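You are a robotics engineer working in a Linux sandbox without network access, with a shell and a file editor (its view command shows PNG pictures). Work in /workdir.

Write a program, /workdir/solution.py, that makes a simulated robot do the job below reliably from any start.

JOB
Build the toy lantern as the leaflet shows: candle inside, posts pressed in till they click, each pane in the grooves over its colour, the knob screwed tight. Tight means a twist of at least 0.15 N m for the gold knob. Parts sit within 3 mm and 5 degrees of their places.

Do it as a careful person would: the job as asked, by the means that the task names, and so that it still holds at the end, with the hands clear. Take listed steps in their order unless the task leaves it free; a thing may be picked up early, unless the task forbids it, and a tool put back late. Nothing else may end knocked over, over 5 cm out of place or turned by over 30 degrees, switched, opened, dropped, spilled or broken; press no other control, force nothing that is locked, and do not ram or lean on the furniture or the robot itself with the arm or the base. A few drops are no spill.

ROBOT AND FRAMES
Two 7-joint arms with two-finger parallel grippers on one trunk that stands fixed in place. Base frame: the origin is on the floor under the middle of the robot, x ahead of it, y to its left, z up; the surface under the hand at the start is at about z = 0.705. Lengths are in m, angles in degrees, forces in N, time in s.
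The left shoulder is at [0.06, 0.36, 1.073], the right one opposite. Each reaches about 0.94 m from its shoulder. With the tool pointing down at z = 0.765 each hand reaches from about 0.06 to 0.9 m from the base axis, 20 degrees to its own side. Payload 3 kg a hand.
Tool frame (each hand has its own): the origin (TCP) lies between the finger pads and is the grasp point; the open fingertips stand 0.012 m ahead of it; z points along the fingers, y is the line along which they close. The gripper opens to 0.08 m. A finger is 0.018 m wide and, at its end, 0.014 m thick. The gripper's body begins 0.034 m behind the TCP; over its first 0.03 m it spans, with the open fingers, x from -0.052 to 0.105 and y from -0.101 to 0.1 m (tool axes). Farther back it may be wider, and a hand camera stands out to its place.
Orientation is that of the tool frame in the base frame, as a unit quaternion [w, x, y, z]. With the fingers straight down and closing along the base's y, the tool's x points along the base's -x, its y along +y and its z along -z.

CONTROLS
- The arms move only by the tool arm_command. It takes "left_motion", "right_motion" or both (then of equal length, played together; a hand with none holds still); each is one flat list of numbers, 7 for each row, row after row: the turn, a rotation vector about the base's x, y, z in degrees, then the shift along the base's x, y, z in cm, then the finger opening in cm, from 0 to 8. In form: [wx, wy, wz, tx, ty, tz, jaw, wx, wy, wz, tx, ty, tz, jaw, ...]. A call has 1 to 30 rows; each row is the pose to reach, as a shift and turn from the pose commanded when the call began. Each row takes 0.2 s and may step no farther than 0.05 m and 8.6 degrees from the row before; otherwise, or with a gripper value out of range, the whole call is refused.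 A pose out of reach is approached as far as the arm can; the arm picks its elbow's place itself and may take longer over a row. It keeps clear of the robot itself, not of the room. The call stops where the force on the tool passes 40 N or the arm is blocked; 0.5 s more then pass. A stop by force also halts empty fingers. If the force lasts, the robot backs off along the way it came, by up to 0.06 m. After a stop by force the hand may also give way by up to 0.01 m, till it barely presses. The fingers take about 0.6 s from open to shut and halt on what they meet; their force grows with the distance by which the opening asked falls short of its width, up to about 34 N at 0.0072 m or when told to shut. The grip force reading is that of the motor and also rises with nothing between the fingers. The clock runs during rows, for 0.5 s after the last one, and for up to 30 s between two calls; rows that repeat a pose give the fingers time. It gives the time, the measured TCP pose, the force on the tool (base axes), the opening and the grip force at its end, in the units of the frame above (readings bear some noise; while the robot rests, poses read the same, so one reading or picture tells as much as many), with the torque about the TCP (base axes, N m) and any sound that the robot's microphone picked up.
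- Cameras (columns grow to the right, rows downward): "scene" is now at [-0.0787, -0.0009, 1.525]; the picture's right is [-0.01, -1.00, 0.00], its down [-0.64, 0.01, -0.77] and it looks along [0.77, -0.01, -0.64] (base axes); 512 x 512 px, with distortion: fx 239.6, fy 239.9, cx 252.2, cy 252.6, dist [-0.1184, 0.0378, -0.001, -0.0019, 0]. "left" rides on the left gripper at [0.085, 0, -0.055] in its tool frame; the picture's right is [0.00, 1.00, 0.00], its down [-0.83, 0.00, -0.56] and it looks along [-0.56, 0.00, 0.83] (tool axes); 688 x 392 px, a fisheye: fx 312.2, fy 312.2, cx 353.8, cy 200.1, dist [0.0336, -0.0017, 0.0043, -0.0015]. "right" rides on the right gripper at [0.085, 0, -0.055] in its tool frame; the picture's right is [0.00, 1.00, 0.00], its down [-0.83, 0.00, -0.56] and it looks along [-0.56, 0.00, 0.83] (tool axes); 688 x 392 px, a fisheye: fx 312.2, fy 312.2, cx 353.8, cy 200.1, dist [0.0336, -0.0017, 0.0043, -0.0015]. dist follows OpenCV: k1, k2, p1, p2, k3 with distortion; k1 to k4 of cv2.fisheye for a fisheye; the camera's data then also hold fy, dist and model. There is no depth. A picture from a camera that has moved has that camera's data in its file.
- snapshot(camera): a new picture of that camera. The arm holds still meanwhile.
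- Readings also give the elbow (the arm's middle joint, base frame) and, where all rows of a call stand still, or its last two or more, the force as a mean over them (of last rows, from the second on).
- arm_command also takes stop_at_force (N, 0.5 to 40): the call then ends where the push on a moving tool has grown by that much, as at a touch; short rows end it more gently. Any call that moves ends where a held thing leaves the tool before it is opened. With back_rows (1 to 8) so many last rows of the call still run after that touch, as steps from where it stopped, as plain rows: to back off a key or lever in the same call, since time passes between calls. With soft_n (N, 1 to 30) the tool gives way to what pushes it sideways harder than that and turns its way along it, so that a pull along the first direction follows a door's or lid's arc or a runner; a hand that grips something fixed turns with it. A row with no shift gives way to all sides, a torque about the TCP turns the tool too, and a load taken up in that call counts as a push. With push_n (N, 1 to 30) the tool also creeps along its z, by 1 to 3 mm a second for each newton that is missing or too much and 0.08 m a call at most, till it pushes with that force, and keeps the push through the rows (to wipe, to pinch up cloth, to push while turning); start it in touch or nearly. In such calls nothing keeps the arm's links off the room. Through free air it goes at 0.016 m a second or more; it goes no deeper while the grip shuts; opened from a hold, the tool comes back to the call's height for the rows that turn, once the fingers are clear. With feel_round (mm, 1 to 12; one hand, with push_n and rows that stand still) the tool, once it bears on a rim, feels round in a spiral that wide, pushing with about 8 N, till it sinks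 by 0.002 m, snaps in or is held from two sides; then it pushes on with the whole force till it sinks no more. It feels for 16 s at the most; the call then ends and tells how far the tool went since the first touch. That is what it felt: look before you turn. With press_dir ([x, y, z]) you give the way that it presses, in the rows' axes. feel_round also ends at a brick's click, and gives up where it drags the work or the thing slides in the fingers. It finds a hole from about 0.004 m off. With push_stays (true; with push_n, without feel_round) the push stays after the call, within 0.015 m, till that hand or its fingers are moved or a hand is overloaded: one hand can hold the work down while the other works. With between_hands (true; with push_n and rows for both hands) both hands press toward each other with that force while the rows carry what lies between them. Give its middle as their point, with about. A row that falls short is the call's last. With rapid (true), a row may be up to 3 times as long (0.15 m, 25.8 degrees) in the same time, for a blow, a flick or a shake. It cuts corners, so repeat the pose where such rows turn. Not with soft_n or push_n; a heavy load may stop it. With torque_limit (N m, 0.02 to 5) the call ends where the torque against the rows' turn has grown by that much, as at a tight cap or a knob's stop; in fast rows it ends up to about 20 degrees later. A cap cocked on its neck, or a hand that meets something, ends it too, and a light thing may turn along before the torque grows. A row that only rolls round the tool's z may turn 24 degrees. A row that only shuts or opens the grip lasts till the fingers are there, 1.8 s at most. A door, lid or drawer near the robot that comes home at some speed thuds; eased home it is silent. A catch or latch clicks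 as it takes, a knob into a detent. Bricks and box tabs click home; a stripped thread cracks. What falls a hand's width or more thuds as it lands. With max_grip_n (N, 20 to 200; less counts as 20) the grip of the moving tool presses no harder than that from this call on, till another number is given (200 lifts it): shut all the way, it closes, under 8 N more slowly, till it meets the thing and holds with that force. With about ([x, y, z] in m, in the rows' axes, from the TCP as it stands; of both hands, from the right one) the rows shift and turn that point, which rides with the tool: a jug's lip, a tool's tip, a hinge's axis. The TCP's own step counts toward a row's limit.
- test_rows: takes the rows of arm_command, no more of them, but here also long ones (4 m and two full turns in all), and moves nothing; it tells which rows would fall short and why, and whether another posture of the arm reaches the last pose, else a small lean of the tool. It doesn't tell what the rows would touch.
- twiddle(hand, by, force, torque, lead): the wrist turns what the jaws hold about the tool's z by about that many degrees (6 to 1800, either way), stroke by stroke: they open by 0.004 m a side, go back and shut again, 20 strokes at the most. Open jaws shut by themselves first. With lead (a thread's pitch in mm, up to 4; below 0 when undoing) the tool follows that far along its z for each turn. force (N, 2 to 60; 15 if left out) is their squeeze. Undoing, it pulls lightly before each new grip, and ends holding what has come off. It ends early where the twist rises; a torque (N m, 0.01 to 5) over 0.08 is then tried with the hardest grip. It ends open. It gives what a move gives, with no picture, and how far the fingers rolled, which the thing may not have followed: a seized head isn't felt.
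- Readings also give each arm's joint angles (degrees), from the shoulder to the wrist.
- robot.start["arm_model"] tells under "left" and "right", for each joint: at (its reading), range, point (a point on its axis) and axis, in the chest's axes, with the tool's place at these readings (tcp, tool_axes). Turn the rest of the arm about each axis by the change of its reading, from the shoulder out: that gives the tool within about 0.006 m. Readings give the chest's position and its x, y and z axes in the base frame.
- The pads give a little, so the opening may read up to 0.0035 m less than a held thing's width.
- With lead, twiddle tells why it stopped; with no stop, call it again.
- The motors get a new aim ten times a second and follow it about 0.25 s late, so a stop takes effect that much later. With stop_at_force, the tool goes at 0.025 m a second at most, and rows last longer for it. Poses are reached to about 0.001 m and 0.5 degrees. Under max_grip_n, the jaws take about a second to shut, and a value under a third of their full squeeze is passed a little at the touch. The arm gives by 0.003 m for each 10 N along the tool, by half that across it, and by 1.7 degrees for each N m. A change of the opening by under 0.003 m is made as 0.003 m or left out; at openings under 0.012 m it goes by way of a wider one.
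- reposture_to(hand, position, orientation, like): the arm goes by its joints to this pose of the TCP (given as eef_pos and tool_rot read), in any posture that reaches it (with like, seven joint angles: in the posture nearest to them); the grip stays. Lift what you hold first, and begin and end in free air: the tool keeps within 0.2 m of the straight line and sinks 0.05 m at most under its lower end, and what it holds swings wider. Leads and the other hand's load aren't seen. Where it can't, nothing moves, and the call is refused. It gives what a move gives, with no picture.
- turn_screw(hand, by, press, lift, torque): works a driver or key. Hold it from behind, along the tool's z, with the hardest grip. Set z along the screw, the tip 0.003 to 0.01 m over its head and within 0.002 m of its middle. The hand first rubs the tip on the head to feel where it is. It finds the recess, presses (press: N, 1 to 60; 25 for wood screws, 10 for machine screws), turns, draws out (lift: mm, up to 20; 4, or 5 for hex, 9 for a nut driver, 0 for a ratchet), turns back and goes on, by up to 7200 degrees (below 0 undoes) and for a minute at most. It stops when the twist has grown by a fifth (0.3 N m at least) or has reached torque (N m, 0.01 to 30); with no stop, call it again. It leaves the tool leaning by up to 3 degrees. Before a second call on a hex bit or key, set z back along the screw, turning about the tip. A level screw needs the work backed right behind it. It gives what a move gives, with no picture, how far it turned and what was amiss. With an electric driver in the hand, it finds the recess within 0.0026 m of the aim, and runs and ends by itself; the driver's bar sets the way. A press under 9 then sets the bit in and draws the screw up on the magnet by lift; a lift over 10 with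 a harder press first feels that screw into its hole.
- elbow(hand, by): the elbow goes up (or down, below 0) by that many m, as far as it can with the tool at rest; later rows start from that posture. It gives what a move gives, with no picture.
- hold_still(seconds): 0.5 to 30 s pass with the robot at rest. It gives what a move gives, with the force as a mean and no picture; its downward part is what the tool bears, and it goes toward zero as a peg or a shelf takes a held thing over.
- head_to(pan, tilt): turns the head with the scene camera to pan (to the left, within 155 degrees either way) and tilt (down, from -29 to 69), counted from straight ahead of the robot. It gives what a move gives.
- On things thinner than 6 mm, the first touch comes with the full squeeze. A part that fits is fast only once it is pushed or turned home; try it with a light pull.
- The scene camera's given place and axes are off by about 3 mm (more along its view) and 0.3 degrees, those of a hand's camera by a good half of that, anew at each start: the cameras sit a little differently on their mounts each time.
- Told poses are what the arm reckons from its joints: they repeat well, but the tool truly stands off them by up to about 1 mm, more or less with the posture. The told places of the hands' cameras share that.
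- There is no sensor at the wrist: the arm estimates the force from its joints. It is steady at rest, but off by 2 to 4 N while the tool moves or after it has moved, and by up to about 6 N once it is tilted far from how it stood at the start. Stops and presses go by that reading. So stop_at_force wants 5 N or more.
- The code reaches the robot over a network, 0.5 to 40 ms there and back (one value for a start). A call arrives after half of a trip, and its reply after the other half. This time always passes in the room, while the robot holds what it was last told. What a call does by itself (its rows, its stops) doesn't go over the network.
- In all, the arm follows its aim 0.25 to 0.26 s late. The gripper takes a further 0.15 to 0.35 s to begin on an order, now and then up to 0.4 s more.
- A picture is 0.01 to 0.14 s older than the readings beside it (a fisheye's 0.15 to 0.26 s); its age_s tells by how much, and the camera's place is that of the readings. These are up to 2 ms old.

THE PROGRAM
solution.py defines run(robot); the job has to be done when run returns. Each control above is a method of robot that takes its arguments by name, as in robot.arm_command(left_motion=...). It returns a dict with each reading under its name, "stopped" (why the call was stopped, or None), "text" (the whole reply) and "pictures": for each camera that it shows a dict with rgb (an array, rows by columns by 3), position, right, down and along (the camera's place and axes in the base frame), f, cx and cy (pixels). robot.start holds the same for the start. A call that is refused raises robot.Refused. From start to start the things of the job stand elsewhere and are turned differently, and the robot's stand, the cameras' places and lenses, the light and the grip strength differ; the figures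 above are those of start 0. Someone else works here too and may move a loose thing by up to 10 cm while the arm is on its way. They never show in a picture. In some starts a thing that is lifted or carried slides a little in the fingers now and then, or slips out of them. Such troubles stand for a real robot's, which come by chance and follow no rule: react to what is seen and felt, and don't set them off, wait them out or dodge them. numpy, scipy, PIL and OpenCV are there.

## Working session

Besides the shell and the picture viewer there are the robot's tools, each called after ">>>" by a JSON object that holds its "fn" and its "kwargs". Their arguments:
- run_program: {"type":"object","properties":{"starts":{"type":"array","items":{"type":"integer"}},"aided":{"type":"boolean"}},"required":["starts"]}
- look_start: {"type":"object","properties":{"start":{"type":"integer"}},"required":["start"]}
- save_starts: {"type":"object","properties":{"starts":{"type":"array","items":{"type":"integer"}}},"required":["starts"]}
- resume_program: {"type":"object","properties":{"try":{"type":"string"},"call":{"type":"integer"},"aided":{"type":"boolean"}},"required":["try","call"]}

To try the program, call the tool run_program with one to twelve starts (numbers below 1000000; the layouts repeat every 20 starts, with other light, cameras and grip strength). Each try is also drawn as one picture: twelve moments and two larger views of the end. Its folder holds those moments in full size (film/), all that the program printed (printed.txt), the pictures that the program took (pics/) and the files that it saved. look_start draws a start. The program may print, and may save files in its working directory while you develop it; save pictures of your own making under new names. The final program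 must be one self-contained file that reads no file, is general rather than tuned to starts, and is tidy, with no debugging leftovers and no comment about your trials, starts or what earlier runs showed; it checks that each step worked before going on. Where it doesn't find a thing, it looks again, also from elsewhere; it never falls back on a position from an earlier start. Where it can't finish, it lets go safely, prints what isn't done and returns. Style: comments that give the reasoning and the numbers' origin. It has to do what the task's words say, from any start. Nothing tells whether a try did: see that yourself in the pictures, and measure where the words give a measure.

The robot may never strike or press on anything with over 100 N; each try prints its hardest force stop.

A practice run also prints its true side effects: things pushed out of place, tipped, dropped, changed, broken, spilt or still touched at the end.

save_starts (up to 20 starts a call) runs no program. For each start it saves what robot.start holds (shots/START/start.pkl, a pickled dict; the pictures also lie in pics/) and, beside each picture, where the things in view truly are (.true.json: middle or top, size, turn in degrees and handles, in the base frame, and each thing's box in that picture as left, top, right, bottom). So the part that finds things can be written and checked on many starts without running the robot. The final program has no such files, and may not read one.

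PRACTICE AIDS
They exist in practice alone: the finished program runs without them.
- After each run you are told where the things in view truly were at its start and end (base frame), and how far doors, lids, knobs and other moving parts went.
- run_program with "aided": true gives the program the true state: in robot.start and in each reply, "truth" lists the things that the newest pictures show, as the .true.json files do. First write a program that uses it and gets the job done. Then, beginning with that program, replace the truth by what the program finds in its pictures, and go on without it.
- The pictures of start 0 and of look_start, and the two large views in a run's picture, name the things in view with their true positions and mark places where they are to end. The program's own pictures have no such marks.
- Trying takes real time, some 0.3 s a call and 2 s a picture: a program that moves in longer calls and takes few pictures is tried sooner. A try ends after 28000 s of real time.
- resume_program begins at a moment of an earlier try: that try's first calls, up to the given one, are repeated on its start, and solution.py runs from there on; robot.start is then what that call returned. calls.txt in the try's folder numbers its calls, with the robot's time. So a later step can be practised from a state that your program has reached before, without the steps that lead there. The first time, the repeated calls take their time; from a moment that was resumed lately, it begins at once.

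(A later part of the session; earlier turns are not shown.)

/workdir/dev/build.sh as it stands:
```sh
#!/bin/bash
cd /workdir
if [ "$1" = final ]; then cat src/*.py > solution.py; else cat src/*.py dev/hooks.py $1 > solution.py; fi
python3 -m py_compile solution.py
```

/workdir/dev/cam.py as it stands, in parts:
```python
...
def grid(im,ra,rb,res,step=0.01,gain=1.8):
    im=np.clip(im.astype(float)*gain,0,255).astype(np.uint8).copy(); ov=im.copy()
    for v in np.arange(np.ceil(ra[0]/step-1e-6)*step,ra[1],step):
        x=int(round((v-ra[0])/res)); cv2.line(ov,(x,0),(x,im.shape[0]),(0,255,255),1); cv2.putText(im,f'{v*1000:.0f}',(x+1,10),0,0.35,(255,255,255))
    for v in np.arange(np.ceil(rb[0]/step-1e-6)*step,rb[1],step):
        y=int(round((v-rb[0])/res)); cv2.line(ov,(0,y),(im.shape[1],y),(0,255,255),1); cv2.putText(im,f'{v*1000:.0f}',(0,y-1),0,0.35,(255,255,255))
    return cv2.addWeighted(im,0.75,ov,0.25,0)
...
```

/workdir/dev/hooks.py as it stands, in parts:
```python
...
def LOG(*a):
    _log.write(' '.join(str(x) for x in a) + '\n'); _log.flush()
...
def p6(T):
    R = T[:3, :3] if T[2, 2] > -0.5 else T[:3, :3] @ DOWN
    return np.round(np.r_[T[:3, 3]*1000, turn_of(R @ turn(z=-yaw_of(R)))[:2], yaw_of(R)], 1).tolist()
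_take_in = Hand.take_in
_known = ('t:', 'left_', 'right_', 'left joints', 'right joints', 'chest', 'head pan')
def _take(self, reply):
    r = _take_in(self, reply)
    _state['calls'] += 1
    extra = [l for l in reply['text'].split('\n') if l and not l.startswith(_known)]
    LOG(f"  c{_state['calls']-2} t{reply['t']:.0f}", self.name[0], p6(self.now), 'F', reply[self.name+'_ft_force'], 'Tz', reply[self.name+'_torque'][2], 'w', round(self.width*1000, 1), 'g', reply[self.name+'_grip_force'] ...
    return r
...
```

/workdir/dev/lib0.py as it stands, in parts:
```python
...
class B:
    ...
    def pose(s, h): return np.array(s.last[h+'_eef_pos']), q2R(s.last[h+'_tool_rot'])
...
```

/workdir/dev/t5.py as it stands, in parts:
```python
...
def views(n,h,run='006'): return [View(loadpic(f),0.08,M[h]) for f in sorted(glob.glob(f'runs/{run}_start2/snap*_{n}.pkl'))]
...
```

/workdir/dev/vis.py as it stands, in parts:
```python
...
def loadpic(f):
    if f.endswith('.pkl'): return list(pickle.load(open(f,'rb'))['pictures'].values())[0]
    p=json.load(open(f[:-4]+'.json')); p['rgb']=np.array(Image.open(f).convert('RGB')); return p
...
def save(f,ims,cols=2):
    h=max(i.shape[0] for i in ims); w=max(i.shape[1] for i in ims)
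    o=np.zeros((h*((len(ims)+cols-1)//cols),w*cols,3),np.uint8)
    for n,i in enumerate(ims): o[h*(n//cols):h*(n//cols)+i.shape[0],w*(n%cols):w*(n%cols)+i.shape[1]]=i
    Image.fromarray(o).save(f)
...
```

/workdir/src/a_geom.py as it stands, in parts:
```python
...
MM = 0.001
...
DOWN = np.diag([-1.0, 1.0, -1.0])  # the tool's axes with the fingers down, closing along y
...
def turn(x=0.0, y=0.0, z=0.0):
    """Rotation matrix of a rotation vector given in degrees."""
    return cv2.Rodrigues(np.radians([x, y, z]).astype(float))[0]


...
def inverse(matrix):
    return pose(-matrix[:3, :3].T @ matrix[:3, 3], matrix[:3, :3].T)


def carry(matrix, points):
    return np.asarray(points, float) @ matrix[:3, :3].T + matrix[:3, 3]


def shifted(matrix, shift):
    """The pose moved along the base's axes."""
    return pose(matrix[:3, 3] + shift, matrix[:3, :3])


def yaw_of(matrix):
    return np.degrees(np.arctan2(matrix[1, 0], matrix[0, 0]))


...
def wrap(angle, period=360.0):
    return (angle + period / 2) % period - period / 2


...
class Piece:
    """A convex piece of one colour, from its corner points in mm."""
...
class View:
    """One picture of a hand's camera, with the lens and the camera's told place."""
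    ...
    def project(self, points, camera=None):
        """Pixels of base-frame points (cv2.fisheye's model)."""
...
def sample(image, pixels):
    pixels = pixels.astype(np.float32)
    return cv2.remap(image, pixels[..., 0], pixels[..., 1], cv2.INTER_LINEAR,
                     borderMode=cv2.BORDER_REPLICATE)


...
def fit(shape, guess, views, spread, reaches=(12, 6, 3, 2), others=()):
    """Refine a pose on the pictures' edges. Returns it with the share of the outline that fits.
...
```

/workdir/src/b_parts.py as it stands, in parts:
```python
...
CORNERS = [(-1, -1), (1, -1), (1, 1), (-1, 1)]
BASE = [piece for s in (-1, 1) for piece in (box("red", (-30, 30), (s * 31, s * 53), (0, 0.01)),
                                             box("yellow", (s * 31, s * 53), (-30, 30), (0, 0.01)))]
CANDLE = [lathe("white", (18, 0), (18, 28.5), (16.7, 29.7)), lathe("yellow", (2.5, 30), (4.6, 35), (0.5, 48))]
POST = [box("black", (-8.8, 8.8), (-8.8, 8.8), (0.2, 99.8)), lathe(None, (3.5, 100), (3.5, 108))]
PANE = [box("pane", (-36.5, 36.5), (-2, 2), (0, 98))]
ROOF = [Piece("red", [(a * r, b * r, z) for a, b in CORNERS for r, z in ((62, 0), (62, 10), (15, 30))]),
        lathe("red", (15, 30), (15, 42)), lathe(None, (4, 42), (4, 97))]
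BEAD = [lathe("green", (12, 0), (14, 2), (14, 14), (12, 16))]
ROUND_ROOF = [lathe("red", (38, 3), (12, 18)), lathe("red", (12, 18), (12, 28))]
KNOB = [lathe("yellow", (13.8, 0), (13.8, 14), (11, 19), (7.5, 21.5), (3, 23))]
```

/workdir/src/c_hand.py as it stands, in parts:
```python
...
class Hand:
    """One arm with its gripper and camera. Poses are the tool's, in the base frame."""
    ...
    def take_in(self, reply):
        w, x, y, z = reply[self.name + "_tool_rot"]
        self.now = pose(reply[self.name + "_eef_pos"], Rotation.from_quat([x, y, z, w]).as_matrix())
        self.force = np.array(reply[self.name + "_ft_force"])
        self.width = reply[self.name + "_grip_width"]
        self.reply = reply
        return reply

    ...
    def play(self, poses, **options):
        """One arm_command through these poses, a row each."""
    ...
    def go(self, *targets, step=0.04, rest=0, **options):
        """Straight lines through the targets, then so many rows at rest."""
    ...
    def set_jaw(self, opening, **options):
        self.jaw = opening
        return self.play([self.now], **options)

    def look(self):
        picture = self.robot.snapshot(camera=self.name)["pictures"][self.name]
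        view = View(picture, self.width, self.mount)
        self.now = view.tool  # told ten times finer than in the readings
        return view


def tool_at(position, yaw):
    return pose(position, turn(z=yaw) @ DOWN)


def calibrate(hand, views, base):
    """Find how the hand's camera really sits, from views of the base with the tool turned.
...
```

>>> {"fn": "run_program", "kwargs": {"starts": [2], "aided": true}}

```text
start 2: the program ran to its end; ended at 177 s after 108 calls; force stops 1, the hardest at 46 N; side effects: none; picture: runs/007_start2/film.png
truly, at the start (base frame, m): lantern base middle [0.573, -0.07, 0.72], turned 92.0 degrees; toy candle middle [0.449, -0.179, 0.729], turned 127.0 degrees; red picture pane middle [0.634, -0.308, 0.759], turned -91.0 degrees; yellow picture pane middle [0.574, -0.307, 0.759], turned -91.0 degrees; yellow picture pane middle [0.454, -0.304, 0.759], turned -91.0 degrees; red picture pane middle [0.514, -0.305, 0.759], turned -91.0 degrees; square lantern roof middle [0.484, -0.447, 0.758], turned -91.0 degrees; green lantern bead middle [0.379, 0.085, 0.713], turned -78.0 degrees; round lantern roof middle [0.623, -0.475, 0.724], turned 40.0 degrees; lantern post middle [0.61, 0.261, 0.774], turned -86.0 degrees; lantern post middle [0.613, 0.202, 0.774], turned -86.0 degrees; lantern post middle [0.617, 0.142, 0.774], turned -86.0 degrees; lantern post middle [0.621, 0.082, 0.774], turned -86.0 degrees; gold knob middle [0.539, 0.251, 0.721], turned -130.0 degrees; tray of lantern posts middle [0.555, 0.168, 0.715], turned -86.0 degrees; lantern leaflet middle [0.883, 0.089, 0.838], turned -80.0 degrees
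truly, at the end (base frame, m): lantern base middle [0.576, -0.071, 0.72], turned 93.0 degrees; toy candle middle [0.448, -0.186, 0.729], turned 127.0 degrees; red picture pane middle [0.634, -0.308, 0.759], turned -91.0 degrees; yellow picture pane middle [0.574, -0.307, 0.759], turned -91.0 degrees; yellow picture pane middle [0.455, -0.307, 0.759], turned -91.0 degrees; red picture pane middle [0.514, -0.306, 0.759], turned -91.0 degrees; square lantern roof middle [0.484, -0.447, 0.758], turned -91.0 degrees; green lantern bead middle [0.379, 0.085, 0.713], turned -78.0 degrees; round lantern roof middle [0.623, -0.475, 0.724], turned 40.0 degrees; lantern post middle [0.536, -0.115, 0.777], turned -87.0 degrees; lantern post middle [0.533, -0.031, 0.777], turned -87.0 degrees; lantern post middle [0.616, -0.027, 0.777], turned -87.0 degrees; lantern post middle [0.62, -0.111, 0.777], turned -87.0 degrees; gold knob middle [0.539, 0.251, 0.721], turned -130.0 degrees; tray of lantern panes middle [0.541, -0.386, 0.716], turned -91.0 degrees; tray of lantern posts middle [0.555, 0.168, 0.715], turned -86.0 degrees
truly, parts that move: left birch drawer slides from 0 (shut) to 304 (open) mm: 0 at the start, 0 to 0 on the way, 0 at the end; top grey drawer slides from 0 (shut) to 296 (open) mm: 0 at the start, 0 to 0 on the way, 0 at the end
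```

```bash
cd /workdir; cut -c1-330 runs/007*/log.txt | sed -n '12,80p'
```

```text
cal [572.2, -70.2, 729.1, -0.0, 0.0, 92.1] [-0.00037565  0.00104925  0.00193277 -0.0801771   0.07845542  0.0595296 ]
  c15 t28 l [448.9, -179.2, 788.3, 0.3, -0.1, -0.0] F [-0.8, 0.3, 0.0] Tz -0.05 w 79.9 g 0.0  
seen [448.8, -178.4, 705.0, 0.0, 0.0, 127.0] 0.9741379310344828
  c17 t29 l [449.4, -177.6, 772.9, -0.2, 0.0, 0.0] F [-2.0, 0.0, -0.7] Tz 0.09 w 59.9 g 0.0  
  c18 t31 l [455.7, -185.9, 761.0, -8.0, -1.5, 0.6] F [-1.1, -0.2, 0.2] Tz -0.07 w 59.9 g 0.1 stopped in row 5 (left hand): the force on the tool passed its limit at 46 N (the readings are from after the stop); the commanded pose is now the measured one ['stops so far: 1, the hardest at 46 N', 'stopped in row 5 (left hand): the 
  c19 t33 l [456.7, -184.4, 765.1, -6.2, -1.8, 0.6] F [-1.0, 1.8, 5.4] Tz -0.15 w 0.0 g 24.5 stopped in row 1 (left hand): the held thing left the tool; the commanded pose is now the measured one ['stops so far: 1, the hardest at 46 N', 'stopped in row 1 (left hand): the held thing left the tool; the commanded pose is now the me
  c20 t35 l [456.4, -184.2, 804.3, -6.3, -1.8, 0.6] F [-0.5, -0.1, -2.0] Tz -0.11 w 0.0 g 24.8  ['stops so far: 1, the hardest at 46 N']
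held [9.6, 12.5, 58.8, -6.2, 1.7, -126.7] [9.6, 12.5, 58.8, -6.2, 1.7, -126.7] 0.0
  c22 t38 l [580.9, -75.5, 803.6, -6.4, -1.7, -0.1] F [-1.4, -0.6, 0.0] Tz 0.08 w 0.0 g 24.9  ['stops so far: 1, the hardest at 46 N']
hover [9.8, 12.1, 62.5, -6.4, 1.8, -126.7] 0.05185185185185185 base [572.2, -69.9, 729.5, 0.0, 0.0, 92.2] 0.9943977591036415
target [580.0, -74.9, 793.3, -6.4, -1.8, -0.0]
  c24 t40 l [581.0, -75.7, 801.6, -6.4, -1.7, -0.1] F [-1.7, -0.5, -0.2] Tz 0.14 w 0.0 g 24.7  ['stops so far: 1, the hardest at 46 N']
  c25 t41 l [579.6, -73.9, 800.4, -6.4, -1.7, 0.4] F [-0.6, -0.6, 0.1] Tz 0.17 w 0.0 g 25.2  ['stops so far: 1, the hardest at 46 N']
  c26 t42 l [580.1, -75.3, 801.8, -6.4, -1.7, -0.1] F [-0.7, 0.6, -0.2] Tz 0.1 w 0.0 g 24.7  ['stops so far: 1, the hardest at 46 N']
  c27 t43 l [580.1, -75.3, 801.8, -6.4, -1.7, -0.1] F [-0.5, 0.3, -0.1] Tz 0.11 w 0.0 g 25.3  ['stops so far: 1, the hardest at 46 N']
  c28 t45 l [579.8, -74.5, 789.8, -6.4, -1.7, -0.1] F [-0.4, -0.1, 0.5] Tz 0.17 w 0.0 g 25.3  ['stops so far: 1, the hardest at 46 N']
left to go -3.5072002317124706
  c29 t46 l [579.7, -74.4, 789.6, -6.4, -1.7, -0.1] F [-0.5, 0.1, 0.6] Tz 0.17 w 50.2 g 0.0  ['stops so far: 1, the hardest at 46 N']
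  c30 t50 l [621.3, 81.7, 869.3, -0.1, -0.2, 0.0] F [-1.5, 0.8, -0.4] Tz -0.13 w 79.9 g 0.0  ['stops so far: 1, the hardest at 46 N']
seen [620.6, 81.8, 725.9, 0.1, 0.0, -86.6] 0.9381443298969072
  c32 t52 l [620.5, 82.7, 853.7, 0.1, 0.3, 3.7] F [-0.1, 0.5, 0.0] Tz -0.04 w 34.6 g 0.1  ['stops so far: 1, the hardest at 46 N']
  c33 t53 l [620.7, 81.4, 814.2, 0.0, -0.1, 3.7] F [-0.8, 0.7, 0.5] Tz 0.0 w 34.6 g 0.1  ['stops so far: 1, the hardest at 46 N']
  c34 t54 l [620.7, 81.5, 814.1, 0.0, 0.0, 3.2] F [-0.4, 0.9, -0.1] Tz -0.01 w 18.0 g 31.9  ['stops so far: 1, the hardest at 46 N']
  c35 t56 l [620.6, 81.4, 853.9, 0.0, -0.1, 3.2] F [-0.6, 1.1, -1.1] Tz -0.05 w 18.0 g 32.0  ['stops so far: 1, the hardest at 46 N']
held [0.1, 0.3, 88.2, -0.1, 0.0, 89.8] [-0.1, 0.4, 87.5, -0.1, -0.0, 89.8] 0.9318181818181818
  c37 t60 l [615.9, -110.2, 837.4, 0.1, 0.1, 2.2] F [0.0, 0.5, -0.3] Tz 0.0 w 18.0 g 31.9  ['stops so far: 1, the hardest at 46 N']
hover [-0.2, 0.3, 87.7, -0.0, -0.1, 89.8] 0.9545454545454546 base [572.1, -70.0, 729.3, 0.0, 0.0, 92.2] 0.9871382636655949
target [615.7, -110.7, 817.1, -0.0, 0.1, 1.9]
  c39 t61 l [616.1, -110.2, 831.0, 0.1, 0.1, 2.2] F [-0.9, 0.6, 0.3] Tz 0.0 w 18.0 g 32.4  ['stops so far: 1, the hardest at 46 N']
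  c40 t62 l [615.7, -111.1, 831.2, -0.5, 0.2, 1.7] F [-0.9, 0.7, -0.8] Tz -0.01 w 18.0 g 31.9  ['stops so far: 1, the hardest at 46 N']
  c41 t63 l [615.8, -110.1, 831.1, 0.1, 0.1, 1.7] F [-1.3, -0.5, -0.8] Tz -0.04 w 18.0 g 32.0  ['stops so far: 1, the hardest at 46 N']
  c42 t64 l [615.7, -111.3, 830.9, 0.1, 0.1, 2.2] F [-0.1, 0.7, 0.1] Tz -0.04 w 18.0 g 31.8  ['stops so far: 1, the hardest at 46 N']
  c43 t66 l [615.8, -111.2, 827.3, 0.1, 0.0, 2.2] F [0.1, -0.3, 0.3] Tz -0.01 w 18.0 g 32.1 stopped in row 5 (left hand): the force on the tool changed by as much as was asked; the commanded pose now lies on the row's line, as far along as the tool got ['stops so far: 1, the hardest at 46 N', "stopped in row 5 (left hand): the f
left to go 10.223894118422727
  c44 t70 l [616.7, -110.6, 817.2, 0.1, 0.3, 2.2] F [-0.5, 1.6, 0.2] Tz 0.11 w 18.0 g 32.1 stopped in row 3 (left hand): it sank and bears again, or is held from two sides; the commanded pose is now the measured one ['the left tool went since the first touch: [0.0012, 0.0005, -0.0008]', 'heard: snap', 'stops so far: 1, the harde
left to go 0.12389411842272935
  c45 t72 l [617.2, -111.0, 817.2, 0.2, 0.5, 2.2] F [-3.0, 4.0, 9.8] Tz 0.11 w 18.0 g 31.9  ['stops so far: 1, the hardest at 46 N']
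push 10 left to go 0.12389411842272935
  c46 t75 l [617.9, -111.3, 817.1, -0.0, 0.1, 2.2] F [-4.9, 4.8, 19.2] Tz 0.08 w 18.0 g 32.0  ['stops so far: 1, the hardest at 46 N']
push 20 left to go 0.023894118422740362
  c47 t77 l [620.2, -112.1, 815.0, 0.0, -0.5, 2.3] F [-4.0, 5.8, 30.1] Tz 0.13 w 18.0 g 32.6  ['stops so far: 1, the hardest at 46 N']
push 30 left to go -2.0761058815773614
  c48 t79 l [620.2, -112.5, 814.7, 0.0, -0.6, 2.3] F [-1.8, 0.7, 0.7] Tz 0.04 w 34.0 g 0.1  ['stops so far: 1, the hardest at 46 N']
  c49 t80 l [616.8, -110.6, 856.4, 0.2, 0.5, 2.3] F [-1.4, 0.3, 0.4] Tz 0.06 w 34.0 g 0.1  ['stops so far: 1, the hardest at 46 N']
  c51 t84 l [617.4, 142.2, 868.5, -0.2, 0.1, -0.1] F [-0.5, -0.5, -0.8] Tz 0.02 w 79.9 g 0.1  ['stops so far: 1, the hardest at 46 N']
seen [616.9, 141.7, 725.9, -0.0, -0.1, -86.5] 0.9175257731958762
  c53 t86 l [617.4, 142.1, 853.9, 0.2, 0.1, 3.6] F [-0.8, 1.2, 0.3] Tz -0.04 w 33.5 g 0.1  ['stops so far: 1, the hardest at 46 N']
  c54 t87 l [617.0, 141.7, 814.0, -0.3, -0.2, 3.6] F [-1.3, 0.1, -0.1] Tz -0.02 w 33.5 g 0.0  ['stops so far: 1, the hardest at 46 N']
  c55 t88 l [617.0, 141.7, 814.1, -0.3, -0.2, 3.6] F [-1.4, -0.1, 0.0] Tz -0.01 w 18.0 g 32.3  ['stops so far: 1, the hardest at 46 N']
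  c56 t90 l [616.7, 141.6, 854.2, -0.3, -0.2, 3.6] F [-0.8, 0.0, -1.5] Tz 0.04 w 18.0 g 32.2  ['stops so far: 1, the hardest at 46 N']
held [0.4, 0.6, 88.2, -0.3, 0.1, 90.0] [0.0, 0.5, 87.7, -0.2, 0.2, 90.0] 0.9318181818181818
  c58 t94 l [612.3, -26.5, 836.7, -0.1, -0.1, 2.3] F [-0.3, -0.5, 0.0] Tz -0.04 w 18.0 g 31.7  ['stops so far: 1, the hardest at 46 N']
hover [-0.1, 0.5, 87.8, -0.1, 0.1, 90.0] 0.9431818181818182 base [573.9, -70.7, 729.3, 0.0, 0.0, 92.1] 0.99079754601227
target [614.1, -27.4, 817.1, -0.1, -0.1, 2.1]
  c60 t95 l [614.9, -27.1, 831.7, -0.1, -0.1, 2.3] F [-0.4, 0.0, -0.1] Tz 0.02 w 18.0 g 32.5  ['stops so far: 1, the hardest at 46 N']
  c61 t96 l [613.9, -26.7, 831.4, -0.1, -0.1, 1.8] F [-1.2, -0.2, 0.2] Tz 0.0 w 18.0 g 32.0  ['stops so far: 1, the hardest at 46 N']
  c62 t97 l [614.0, -28.0, 830.7, -0.0, 0.2, 2.2] F [-0.9, 0.6, -0.9] Tz -0.01 w 18.0 g 31.8  ['stops so far: 1, the hardest at 46 N']
  c63 t98 l [614.0, -28.0, 830.8, -0.1, -0.2, 2.2] F [-1.2, 0.5, 0.1] Tz 0.02 w 18.0 g 31.6  ['stops so far: 1, the hardest at 46 N']
  c64 t101 l [614.6, -27.3, 818.4, -0.1, -0.2, 2.2] F [-0.7, 0.9, 1.3] Tz -0.01 w 18.0 g 32.1 stopped in row 9 (left hand): the force on the tool changed by as much as was asked; the commanded pose now lies on the row's line, as far along as the tool got ['stops so far: 1, the hardest at 46 N', "stopped in row 9 (left hand): the
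left to go 1.2881552406192043
  c65 t103 l [614.7, -27.0, 817.1, -0.1, -0.2, 2.2] F [-2.5, 2.4, 9.1] Tz -0.01 w 18.0 g 32.4  ['heard: snap', 'stops so far: 1, the hardest at 46 N']
push 10 left to go -0.01184475938076357
  c66 t106 l [614.9, -27.0, 817.1, -0.1, -0.5, 2.2] F [-4.6, 5.6, 20.0] Tz 0.0 w 18.0 g 31.9  ['stops so far: 1, the hardest at 46 N']
push 20 left to go -0.01184475938076357
  c67 t108 l [616.5, -27.2, 817.1, -0.2, -0.3, 2.1] F [-6.1, 7.8, 29.7] Tz -0.06 w 18.0 g 32.2  ['stops so far: 1, the hardest at 46 N']
push 30 left to go -0.01184475938076357
  c68 t110 l [617.3, -26.7, 816.9, -0.2, -0.6, 2.2] F [-1.4, -0.4, -0.6] Tz -0.02 w 34.0 g 0.0  ['stops so far: 1, the hardest at 46 N']
  c69 t112 l [614.4, -27.3, 860.9, -0.1, -0.1, 2.2] F [-0.1, -0.2, -0.3] Tz -0.01 w 34.0 g 0.1  ['stops so far: 1, the hardest at 46 N']
  c71 t116 l [613.3, 202.8, 869.6, 0.3, 0.1, -0.1] F [-1.4, 0.4, -0.5] Tz 0.04 w 79.9 g 0.0  ['stops so far: 1, the hardest at 46 N']
```

```bash
cd /workdir; python3 - <<'E'
import re
s=open('dev/hooks.py').read()
s=s.replace("'chest', 'head pan')","'chest', 'head pan', 'stop')").replace("reply['stopped'] or ''","(reply['stopped'] or '').split('; the comm')[0].replace('the force on the tool changed by as much as was asked','TOUCH').replace('stopped in ','')")
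open('dev/hooks.py','w').write(s)
E
sed -n '81,200p' runs/007*/log.txt | sed "s/'stops so far[^']*'//; s/; the commanded.*//" | grep -v "w 79\|w 3[34]\.[1-9]" | cut -c1-170
cat > dev/e2.py <<'E'
def run(robot):
    L,R=Hand(robot,'left'),Hand(robot,'right')
    L.mount=np.array([-0.4e-3,0.9e-3,2e-3,-.14,.05,.03])
    R.go(tool_at([0.55,-0.25,1.1],0))
    R.jaw=0.03
    T=pose([0.55,-0.25,1.08],turn(z=0)@DOWN)
    L.go(pose([0.55,0.1,1.1],turn(z=-90)@turn(y=-55)@DOWN))
    L.go(pose([0.55,0.06,1.17],turn(z=-90)@turn(y=-60)@DOWN),rest=3)
    for yaw in (0,90,180):
        R.go(tool_at([0.55,-0.25,1.08],yaw),rest=3)
        v=L.look(); LOG('R',R.now.tolist())
E
dev/build.sh dev/e2.py
```

```text
seen [613.0, 201.6, 725.6, 0.0, -0.1, -86.5] 0.865979381443299
  c75 t120 l [612.8, 201.2, 813.5, 0.2, -0.2, 3.6] F [-0.8, 0.4, -0.2] Tz 0.03 w 18.0 g 31.8  []
  c76 t122 l [612.9, 201.1, 853.5, 0.2, -0.2, 3.6] F [-0.8, -0.1, -1.2] Tz 0.01 w 18.0 g 31.9  []
held [0.1, 0.1, 87.9, 0.2, 0.2, 90.0] [-0.1, 0.3, 87.3, -0.1, 0.2, 90.1] 0.9431818181818182
  c78 t126 l [530.2, -30.3, 836.9, -0.5, -0.1, 2.2] F [-0.3, 0.1, -0.5] Tz 0.03 w 18.0 g 32.2  []
hover [-0.3, 0.3, 87.7, -0.1, 0.4, 89.9] 0.9545454545454546 base [575.5, -70.5, 728.9, 0.0, 0.0, 92.1] 0.967948717948718
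target [531.2, -30.4, 816.7, -0.1, -0.4, 2.0]
  c80 t127 l [531.6, -29.4, 830.9, 0.0, -0.2, 2.2] F [-0.5, -0.5, -1.1] Tz 0.03 w 18.0 g 31.6  []
  c81 t128 l [531.4, -30.6, 830.7, 0.0, -0.2, 2.2] F [-0.4, 0.6, -1.0] Tz 0.03 w 18.0 g 31.6  []
  c82 t129 l [531.4, -30.6, 830.6, -0.1, -0.7, 1.7] F [0.5, 0.3, -0.7] Tz 0.04 w 18.0 g 31.7  []
  c83 t130 l [531.4, -30.6, 830.5, 0.0, -0.2, 2.2] F [0.2, 0.0, -0.9] Tz 0.05 w 18.0 g 31.6  []
  c84 t133 l [531.1, -30.3, 817.9, 0.0, -0.2, 2.2] F [-0.9, 0.2, 0.9] Tz 0.07 w 18.0 g 32.0 stopped in row 9 (left hand): the force on the tool changed by as much as was 
left to go 1.24080112233238
  c85 t135 l [531.4, -30.1, 816.6, 0.0, -0.2, 2.2] F [0.1, 1.6, 8.2] Tz 0.08 w 18.0 g 31.9  ['heard: snap', ]
push 10 left to go -0.0591988776675878
  c86 t138 l [531.6, -30.2, 816.5, -0.1, -0.3, 2.2] F [-4.5, 5.2, 21.0] Tz 0.09 w 18.0 g 31.9  []
push 20 left to go -0.1591988776675768
  c87 t140 l [531.8, -30.3, 816.5, -0.2, -0.6, 2.2] F [-7.9, 8.2, 29.2] Tz 0.07 w 18.0 g 32.1  []
push 30 left to go -0.1591988776675768
  c88 t142 l [532.3, -29.9, 816.3, -0.1, -0.6, 2.3] F [0.2, 0.0, 0.0] Tz 0.06 w 34.0 g 0.1  []
  c89 t144 l [530.6, -29.9, 862.7, -0.1, -0.3, 2.2] F [-0.5, 0.4, -0.2] Tz 0.01 w 34.0 g 0.1  []
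seen [609.5, 261.4, 725.7, -0.0, 0.0, -86.5] 0.9693877551020408
  c95 t152 l [609.2, 261.4, 813.8, -0.2, -0.2, 3.9] F [-0.4, 0.5, 1.2] Tz 0.11 w 18.2 g 31.8  []
  c96 t154 l [609.2, 261.6, 853.8, -0.2, -0.2, 3.9] F [-0.2, 1.7, -0.5] Tz -0.03 w 18.2 g 32.5  []
held [0.1, 0.3, 88.1, -0.2, 0.2, 90.4] [-0.1, 0.2, 87.3, -0.1, 0.4, 90.4] 0.9444444444444444
  c98 t159 l [534.9, -114.1, 835.9, 0.1, -0.5, 2.4] F [0.0, 0.0, -0.2] Tz 0.03 w 18.0 g 32.3  []
hover [-0.2, 0.2, 87.6, 0.0, 0.5, 90.4] 0.9662921348314607 base [576.1, -70.0, 728.8, 0.0, 0.0, 92.3] 0.9862068965517241
target [534.9, -113.9, 816.4, 0.1, -0.5, 2.7]
  c100 t160 l [534.7, -114.0, 830.2, 0.1, -0.5, 2.4] F [0.1, 0.3, -0.8] Tz 0.04 w 18.0 g 32.0  []
  c101 t162 l [535.7, -113.9, 818.0, 0.1, -0.5, 2.9] F [-1.8, 0.4, 0.6] Tz 0.11 w 18.0 g 31.5 stopped in row 9 (left hand): the force on the tool changed by as much as wa
left to go 1.602025505900051
  c102 t165 l [535.8, -114.2, 816.6, 0.0, -0.5, 2.9] F [-3.7, 1.7, 10.2] Tz 0.15 w 18.0 g 32.2  ['heard: snap', ]
push 10 left to go 0.20202550590009416
  c103 t167 l [536.0, -114.7, 816.7, 0.1, -0.6, 2.9] F [-8.4, 4.6, 20.2] Tz 0.12 w 18.0 g 32.7  []
push 20 left to go 0.30202550590008315
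  c104 t170 l [536.1, -115.3, 816.6, -0.1, -0.9, 2.9] F [-8.2, 5.4, 28.0] Tz 0.12 w 18.0 g 31.6  []
push 30 left to go 0.20202550590009416
  c105 t172 l [535.6, -114.8, 816.4, -0.2, -0.8, 3.1] F [-1.0, 0.3, 0.6] Tz 0.09 w 34.0 g 0.0  []
  c106 t173 l [535.7, -113.6, 861.2, -0.2, -0.3, 3.1] F [-1.4, 0.5, -0.3] Tz -0.02 w 34.0 g 0.1  []
  c108 t177 l [500.5, 350.8, 1000.0, 0.2, 0.3, -0.2] F [-0.1, 0.4, 0.2] Tz -0.12 w 34.0 g 0.0  []
```

>>> {"fn": "run_program", "kwargs": {"starts": [2]}}

```text
start 2: the program ran to its end; ended at 16 s after 9 calls; force stops 0; side effects: none; picture: runs/008_start2/film.png
truly, at the start (base frame, m): lantern base middle [0.573, -0.07, 0.72], turned 92.0 degrees; toy candle middle [0.449, -0.179, 0.729], turned 127.0 degrees; red picture pane middle [0.634, -0.308, 0.759], turned -91.0 degrees; yellow picture pane middle [0.574, -0.307, 0.759], turned -91.0 degrees; yellow picture pane middle [0.454, -0.304, 0.759], turned -91.0 degrees; red picture pane middle [0.514, -0.305, 0.759], turned -91.0 degrees; square lantern roof middle [0.484, -0.447, 0.758], turned -91.0 degrees; green lantern bead middle [0.379, 0.085, 0.713], turned -78.0 degrees; round lantern roof middle [0.623, -0.475, 0.724], turned 40.0 degrees; lantern post middle [0.61, 0.261, 0.774], turned -86.0 degrees; lantern post middle [0.613, 0.202, 0.774], turned -86.0 degrees; lantern post middle [0.617, 0.142, 0.774], turned -86.0 degrees; lantern post middle [0.621, 0.082, 0.774], turned -86.0 degrees; gold knob middle [0.539, 0.251, 0.721], turned -130.0 degrees; tray of lantern posts middle [0.555, 0.168, 0.715], turned -86.0 degrees; lantern leaflet middle [0.883, 0.089, 0.838], turned -80.0 degrees
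truly, at the end (base frame, m): lantern base middle [0.573, -0.07, 0.72], turned 92.0 degrees; toy candle middle [0.449, -0.179, 0.729], turned 127.0 degrees; red picture pane middle [0.634, -0.308, 0.759], turned -91.0 degrees; yellow picture pane middle [0.574, -0.307, 0.759], turned -91.0 degrees; yellow picture pane middle [0.454, -0.304, 0.759], turned -91.0 degrees; red picture pane middle [0.514, -0.305, 0.759], turned -91.0 degrees; square lantern roof middle [0.484, -0.447, 0.758], turned -91.0 degrees; green lantern bead middle [0.379, 0.085, 0.713], turned -78.0 degrees; round lantern roof middle [0.623, -0.475, 0.724], turned 40.0 degrees; lantern post middle [0.61, 0.261, 0.774], turned -86.0 degrees; lantern post middle [0.613, 0.202, 0.774], turned -86.0 degrees; lantern post middle [0.617, 0.142, 0.774], turned -86.0 degrees; lantern post middle [0.621, 0.082, 0.774], turned -86.0 degrees; gold knob middle [0.539, 0.251, 0.721], turned -130.0 degrees; tray of lantern panes middle [0.541, -0.386, 0.716], turned -91.0 degrees; blue stacking ring middle [0.735, -0.27, 0.714], turned -90.0 degrees
```

```bash
cd /workdir; cat >> dev/vis.py <<'E'
def runviews(run,nums=None):
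    d=glob.glob(f'/workdir/runs/{run}*')[0] if not os.path.isdir(run) else run
    fs=[f for f in sorted(glob.glob(d+'/pics/*.png'),key=lambda f:int(os.path.basename(f).split('_')[0])) if not os.path.basename(f).startswith('000')]
    out={}
    for l,f in zip(open(d+'/views.txt'),fs):
        n,h,w,m=json.loads(l)[:4]
        if nums is None or n in nums: out[n]=View(loadpic(f),w,np.array(m))
    return out
E
cat > dev/t6.py <<'E'
import sys; sys.path.insert(0,'dev')
from vis import *
from cam import grid
V=runviews('008')
Rs=[np.array(eval(l[2:])) for l in open(glob.glob('runs/008*/log.txt')[0]) if l.startswith('R ')]
ims=[]
for v,T,ax in zip(V.values(),Rs,[0,1,0]):
    res=0.0006; us=np.arange(-.15,.15,res); zs=np.arange(-.26,.03,res)
    P=T[:3,3]+us[None,:,None]*T[:3,ax]+zs[:,None,None]*T[:3,2]
    im=np.clip(sample(v.rgb,v.project(P))**0.8*150,0,255).astype(np.uint8)
    ims.append(grid(im,(-.15,.15),(-.26,.03),res,0.02,1)); print(carry(inverse(T),v.eye))
save('pics/a.png',ims,3)
E
python3 dev/t6.py
```

```text
[ 0.0025802   0.39876627 -0.04404047]
[-0.39847755  0.00105912 -0.04633455]
[ 0.00032521 -0.39759134 -0.04593346]
```

View /workdir/pics/a.png

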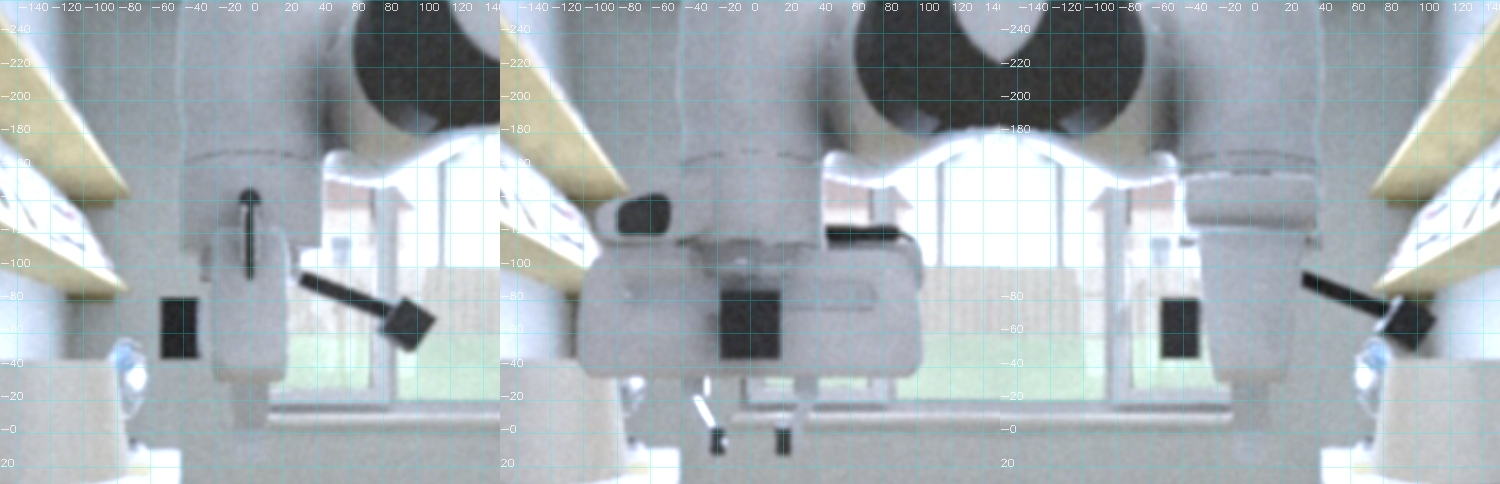

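```bash
cd /workdir
cat >> src/b_parts.py <<'E'


def moved(shape, place):
    """The shape's pieces, set at this pose."""
    return [Piece(piece.colour, carry(place, piece.points) / MM) for piece in shape]
E
cat > dev/e1.py <<'E'
def run(robot):
    L,R=Hand(robot,'left'),Hand(robot,'right')
    T=robot.start['truth']
    def tr(n): return [pose([*o['centre'][:2],o['foot_top_z'][0]],turn(z=o['yaw'])) for o in T if o['name']==n]
    base=shifted(tr('lantern base')[0],[0,0,0.024])
    lantern=list(BASE)
    def truth(h,n): LOG('TRUTH',[(o['name'],o['centre'],o['yaw'],o['tilt']) for o in h.reply['truth'] if n in o['name']])
    def travel(h,target,z=0.96,**kw):
        a=h.now.copy(); a[2,3]=max(z,a[2,3]); b=target.copy(); b[2,3]=max(z,b[2,3])
        return h.go(a,b,target,**kw)
    def trim(h,target,tol=0.4*MM):
        for k in range(2):
            h.go(target,rest=2)
            if np.linalg.norm((h.now-target)[:2,3])<tol: break
    def cal(h):
        V=[]
        for y in (0,-45,45):
            if y==0: travel(h,tool_at(base[:3,3]+[0,0,0.14],y),rest=3)
            else: h.go(tool_at(base[:3,3]+[0,0,0.14],y),rest=3)
            V.append(h.look())
        b=calibrate(h,V,base); LOG('cal',p6(b),h.mount); return b
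    def near(y,period,to): return to+wrap(y-to,period)
    def park(h,z=1.0): travel(h,tool_at([0.5,0.42*h.side,z],0),z)
    park(R); cal(R); park(R)
    base=cal(L)
    def pick(h,shape,place,height,yaw,opening,spread,top,lift=0.04,z=0.96):
        h.jaw=0.08
        travel(h,tool_at(place[:3,3]+[0,0,max(top+0.035,0.11)],yaw),z,rest=3)
        v=h.look(); place,s=fit(shape,place,[v],spread); LOG('seen',v.number,p6(place),s)
        if spread[5]: yaw=near(yaw_of(place),90,yaw)
        h.jaw=opening
        g=tool_at(carry(place,[0,0,height]),yaw)
        h.go(shifted(g,[0,0,top-height+0.02]),rest=2)
        h.go(g,step=0.015,rest=1)
        h.set_jaw(0)
        grip=inverse(h.now)@pose(h.now[:3,3]-h.now[:3,1]*0+(place[:3,3]-carry(place,[0,0,height]))*[0,0,1]+(carry(place,[0,0,height])-h.now[:3,3])*[1,1,1],turn(z=yaw_of(place)))
        h.go(shifted(h.now,[0,0,lift]),step=0.01,rest=3)
        v=h.look(); p,s=fit(shape,v.tool@grip,[v],(1.5,1.5,1.5,1,1,1)); LOG('held',v.number,p6(grip),p6(inverse(v.tool)@p),s)
        return inverse(v.tool)@p
    def place(h,shape,grip,rel,yaw,period,entry,zt,spread=(1.5,1.5,1.5,1,1,1),stop=-0.003):
        nonlocal base
        def target():
            want=base@rel
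            t=want@inverse(grip)
            k=near(h.yaw(t),period,yaw)-h.yaw(t)
            return want@pose(rotation=turn(z=k))@inverse(grip)
        travel(h,shifted(target(),[0,0,entry+0.012]),z=zt,rest=3)
        v=h.look(); p,s=fit(shape,v.tool@grip,[v],spread,(6,3,2),others=[(q,base) for q in lantern if q.colour!=shape[0].colour]); grip=inverse(v.tool)@p
        base,s2=fit(lantern,base,[v],(5,5,1,0.1,0.1,3),others=[(q,p) for q in shape])
        LOG('hover',v.number,p6(grip),s,'base',p6(base),s2)
        t=target(); LOG('target',p6(t))
        trim(h,shifted(t,[0,0,entry+0.002]))
        h.go(shifted(t,[0,0,max(stop,entry-0.014)]),step=0.002,stop_at_force=5)
        LOG('entered',entry*1000-(h.now[2,3]-t[2,3])*1000)
        if h.reply['stopped'] and h.now[2,3]-t[2,3]>entry-0.003:
            h.play([h.now]*3,push_n=8,feel_round=3)
            LOG('felt, entered',entry*1000-(h.now[2,3]-t[2,3])*1000)
        if h.now[2,3]-t[2,3]>max(stop,0)+0.003:
            h.go(shifted(h.now,[0,0,t[2,3]+stop-h.now[2,3]]),step=0.005,stop_at_force=8)
        LOG('left to go',(h.now[2,3]-t[2,3])*1000)
        return t
    def leave(h,shape,rel,opening,up=0.06):
        h.set_jaw(opening); lantern.extend(moved(shape,rel))
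        h.go(shifted(h.now,[0,0,up]),rest=3); LOG('left',h.look().number)
    g=pick(L,CANDLE,tr('toy candle')[0],0.022,-75,0.06,(10,10,0,0,0,0),0.048)
    t=place(L,CANDLE,g,pose(),0,1e-3,0.006,0.96,(1.5,1.5,1.5,1,1,0))
    leave(L,CANDLE,pose(),0.05)
    for post,c in zip(sorted(tr('lantern post'),key=lambda p:p[1,3]),CORNERS):
        post=shifted(post,[0,0,0.012])
        g=pick(L,POST,post,0.088,0,0.034,(10,10,1,1,1,5),0.108)
        rel=pose([c[0]*0.042,c[1]*0.042,0])
        t=place(L,POST,g,rel,-10,90,0.012,0.96)
        for f in (12,20,30):
            if 'snap' in L.reply['text']: break
            L.play([L.now]*8,push_n=f)
            LOG('push',f,'left to go',(L.now[2,3]-t[2,3])*1000)
        leave(L,POST,rel,0.034)
    park(L)
    for pane,rel in zip(tr('red picture pane')+tr('yellow picture pane'),[pose([0,0.042,0]),pose([0,-0.042,0]),pose([0.042,0,0],turn(z=90)),pose([-0.042,0,0],turn(z=90))]):
        g=pick(R,PANE,pane,0.088,90,0.024,(10,10,1,3,0.5,5),0.098)
        t=place(R,PANE,g,rel,45,180,0.1,0.97)
        leave(R,PANE,rel,0.02); truth(R,'pane')
    g=pick(R,ROOF,tr('square lantern roof')[0],0.070,0,0.03,(10,10,1,0,0,5),0.097)
    rel=pose([0,0,0.1])
    t=place(R,ROOF,g,rel,0,90,0.008,0.97)
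    R.play([R.now]*8,push_n=12); LOG('push left to go',(R.now[2,3]-t[2,3])*1000)
    leave(R,ROOF,rel,0.03); truth(R,'roof'); park(R,1.02)
    g=pick(L,BEAD,tr('green lantern bead')[0],0.016,0,0.05,(10,10,0,0,0,0),0.016)
    rel=pose([0,0,0.142])
    t=place(L,BEAD,g,rel,0,1e-3,0.055,1.0,(1.5,1.5,1.5,1,1,0),stop=0.008)
    leave(L,BEAD,rel,0.04); truth(L,'bead'); park(L,1.02)
    g=pick(R,ROUND_ROOF,tr('round lantern roof')[0],0.032,0,0.05,(10,10,0,0,0,0),0.028,z=1.0)
    rel=pose([0,0,0.158])
    t=place(R,ROUND_ROOF,g,rel,0,1e-3,0.039,1.0,(1.5,1.5,1.5,1,1,0))
    leave(R,ROUND_ROOF,rel,0.04); truth(R,'roof'); park(R,1.02)
    g=pick(L,KNOB,tr('gold knob')[0],0.014,0,0.05,(10,10,0,0,0,0),0.023,z=1.0)
    rel=pose([0,0,0.186])
    t=place(L,KNOB,g,rel,-20,1e-3,0.011,1.0,(1.5,1.5,1.5,1,1,0))
    truth(L,'knob')
    L.take_in(robot.twiddle(hand='left',by=720,force=15,torque=0.06,lead=3)); LOG(L.reply['text'].split('\n')[-4:]); truth(L,'n')
    L.jaw=0.05; L.go(shifted(L.now,[0,0,0.05]),rest=3); L.look(); truth(L,'n')
E
dev/build.sh dev/e1.py
```

```text
(no output)
```

>>> {"fn": "run_program", "kwargs": {"starts": [2], "aided": true}}

```text
start 2: the program ran to its end; ended at 465 s after 231 calls; force stops 0; side effects: none; picture: runs/009_start2/film.png
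truly, at the start (base frame, m): lantern base middle [0.573, -0.07, 0.72], turned 92.0 degrees; toy candle middle [0.449, -0.179, 0.729], turned 127.0 degrees; red picture pane middle [0.634, -0.308, 0.759], turned -91.0 degrees; yellow picture pane middle [0.574, -0.307, 0.759], turned -91.0 degrees; yellow picture pane middle [0.454, -0.304, 0.759], turned -91.0 degrees; red picture pane middle [0.514, -0.305, 0.759], turned -91.0 degrees; square lantern roof middle [0.484, -0.447, 0.758], turned -91.0 degrees; green lantern bead middle [0.379, 0.085, 0.713], turned -78.0 degrees; round lantern roof middle [0.623, -0.475, 0.724], turned 40.0 degrees; lantern post middle [0.61, 0.261, 0.774], turned -86.0 degrees; lantern post middle [0.613, 0.202, 0.774], turned -86.0 degrees; lantern post middle [0.617, 0.142, 0.774], turned -86.0 degrees; lantern post middle [0.621, 0.082, 0.774], turned -86.0 degrees; gold knob middle [0.539, 0.251, 0.721], turned -130.0 degrees; tray of lantern posts middle [0.555, 0.168, 0.715], turned -86.0 degrees; lantern leaflet middle [0.883, 0.089, 0.838], turned -80.0 degrees
truly, at the end (base frame, m): lantern base middle [0.574, -0.075, 0.72], turned 93.0 degrees; red picture pane middle [0.532, -0.077, 0.778], turned -87.0 degrees; yellow picture pane middle [0.577, -0.116, 0.778], turned -177.0 degrees; square lantern roof middle [0.573, -0.076, 0.878], turned -87.0 degrees; green lantern bead middle [0.573, -0.076, 0.879], turned -76.0 degrees; round lantern roof middle [0.573, -0.076, 0.901], turned 39.0 degrees; lantern post middle [0.534, -0.119, 0.777], turned -87.0 degrees; lantern post middle [0.53, -0.035, 0.777], turned -87.0 degrees; lantern post middle [0.618, -0.115, 0.777], turned -87.0 degrees; gold knob middle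 [0.573, -0.076, 0.931], turned -144.0 degrees; tray of lantern panes middle [0.544, -0.386, 0.716], turned -92.0 degrees; tray of lantern posts middle [0.555, 0.168, 0.715], turned -86.0 degrees; blue stacking ring middle [0.735, -0.27, 0.714], turned -90.0 degrees; green stacking ring middle [0.815, -0.215, 0.714], turned -90.0 degrees; blue cylinder block middle [0.758, -0.393, 0.724], turned -73.0 degrees; left birch drawer middle [0.531, -0.056, 0.591], slid to 0.0 (shut 0.0, open 0.304)
truly, parts that move: left birch drawer slides from 0 (shut) to 304 (open) mm: 0 at the start, 0 to 0 on the way, 0 at the end; top grey drawer slides from 0 (shut) to 296 (open) mm: 0 at the start, 0 to 0 on the way, 0 at the end; middle birch drawer slides from 0 (shut) to 304 (open) mm: 0 at the start, 0 to 0 on the way, 0 at the end
```

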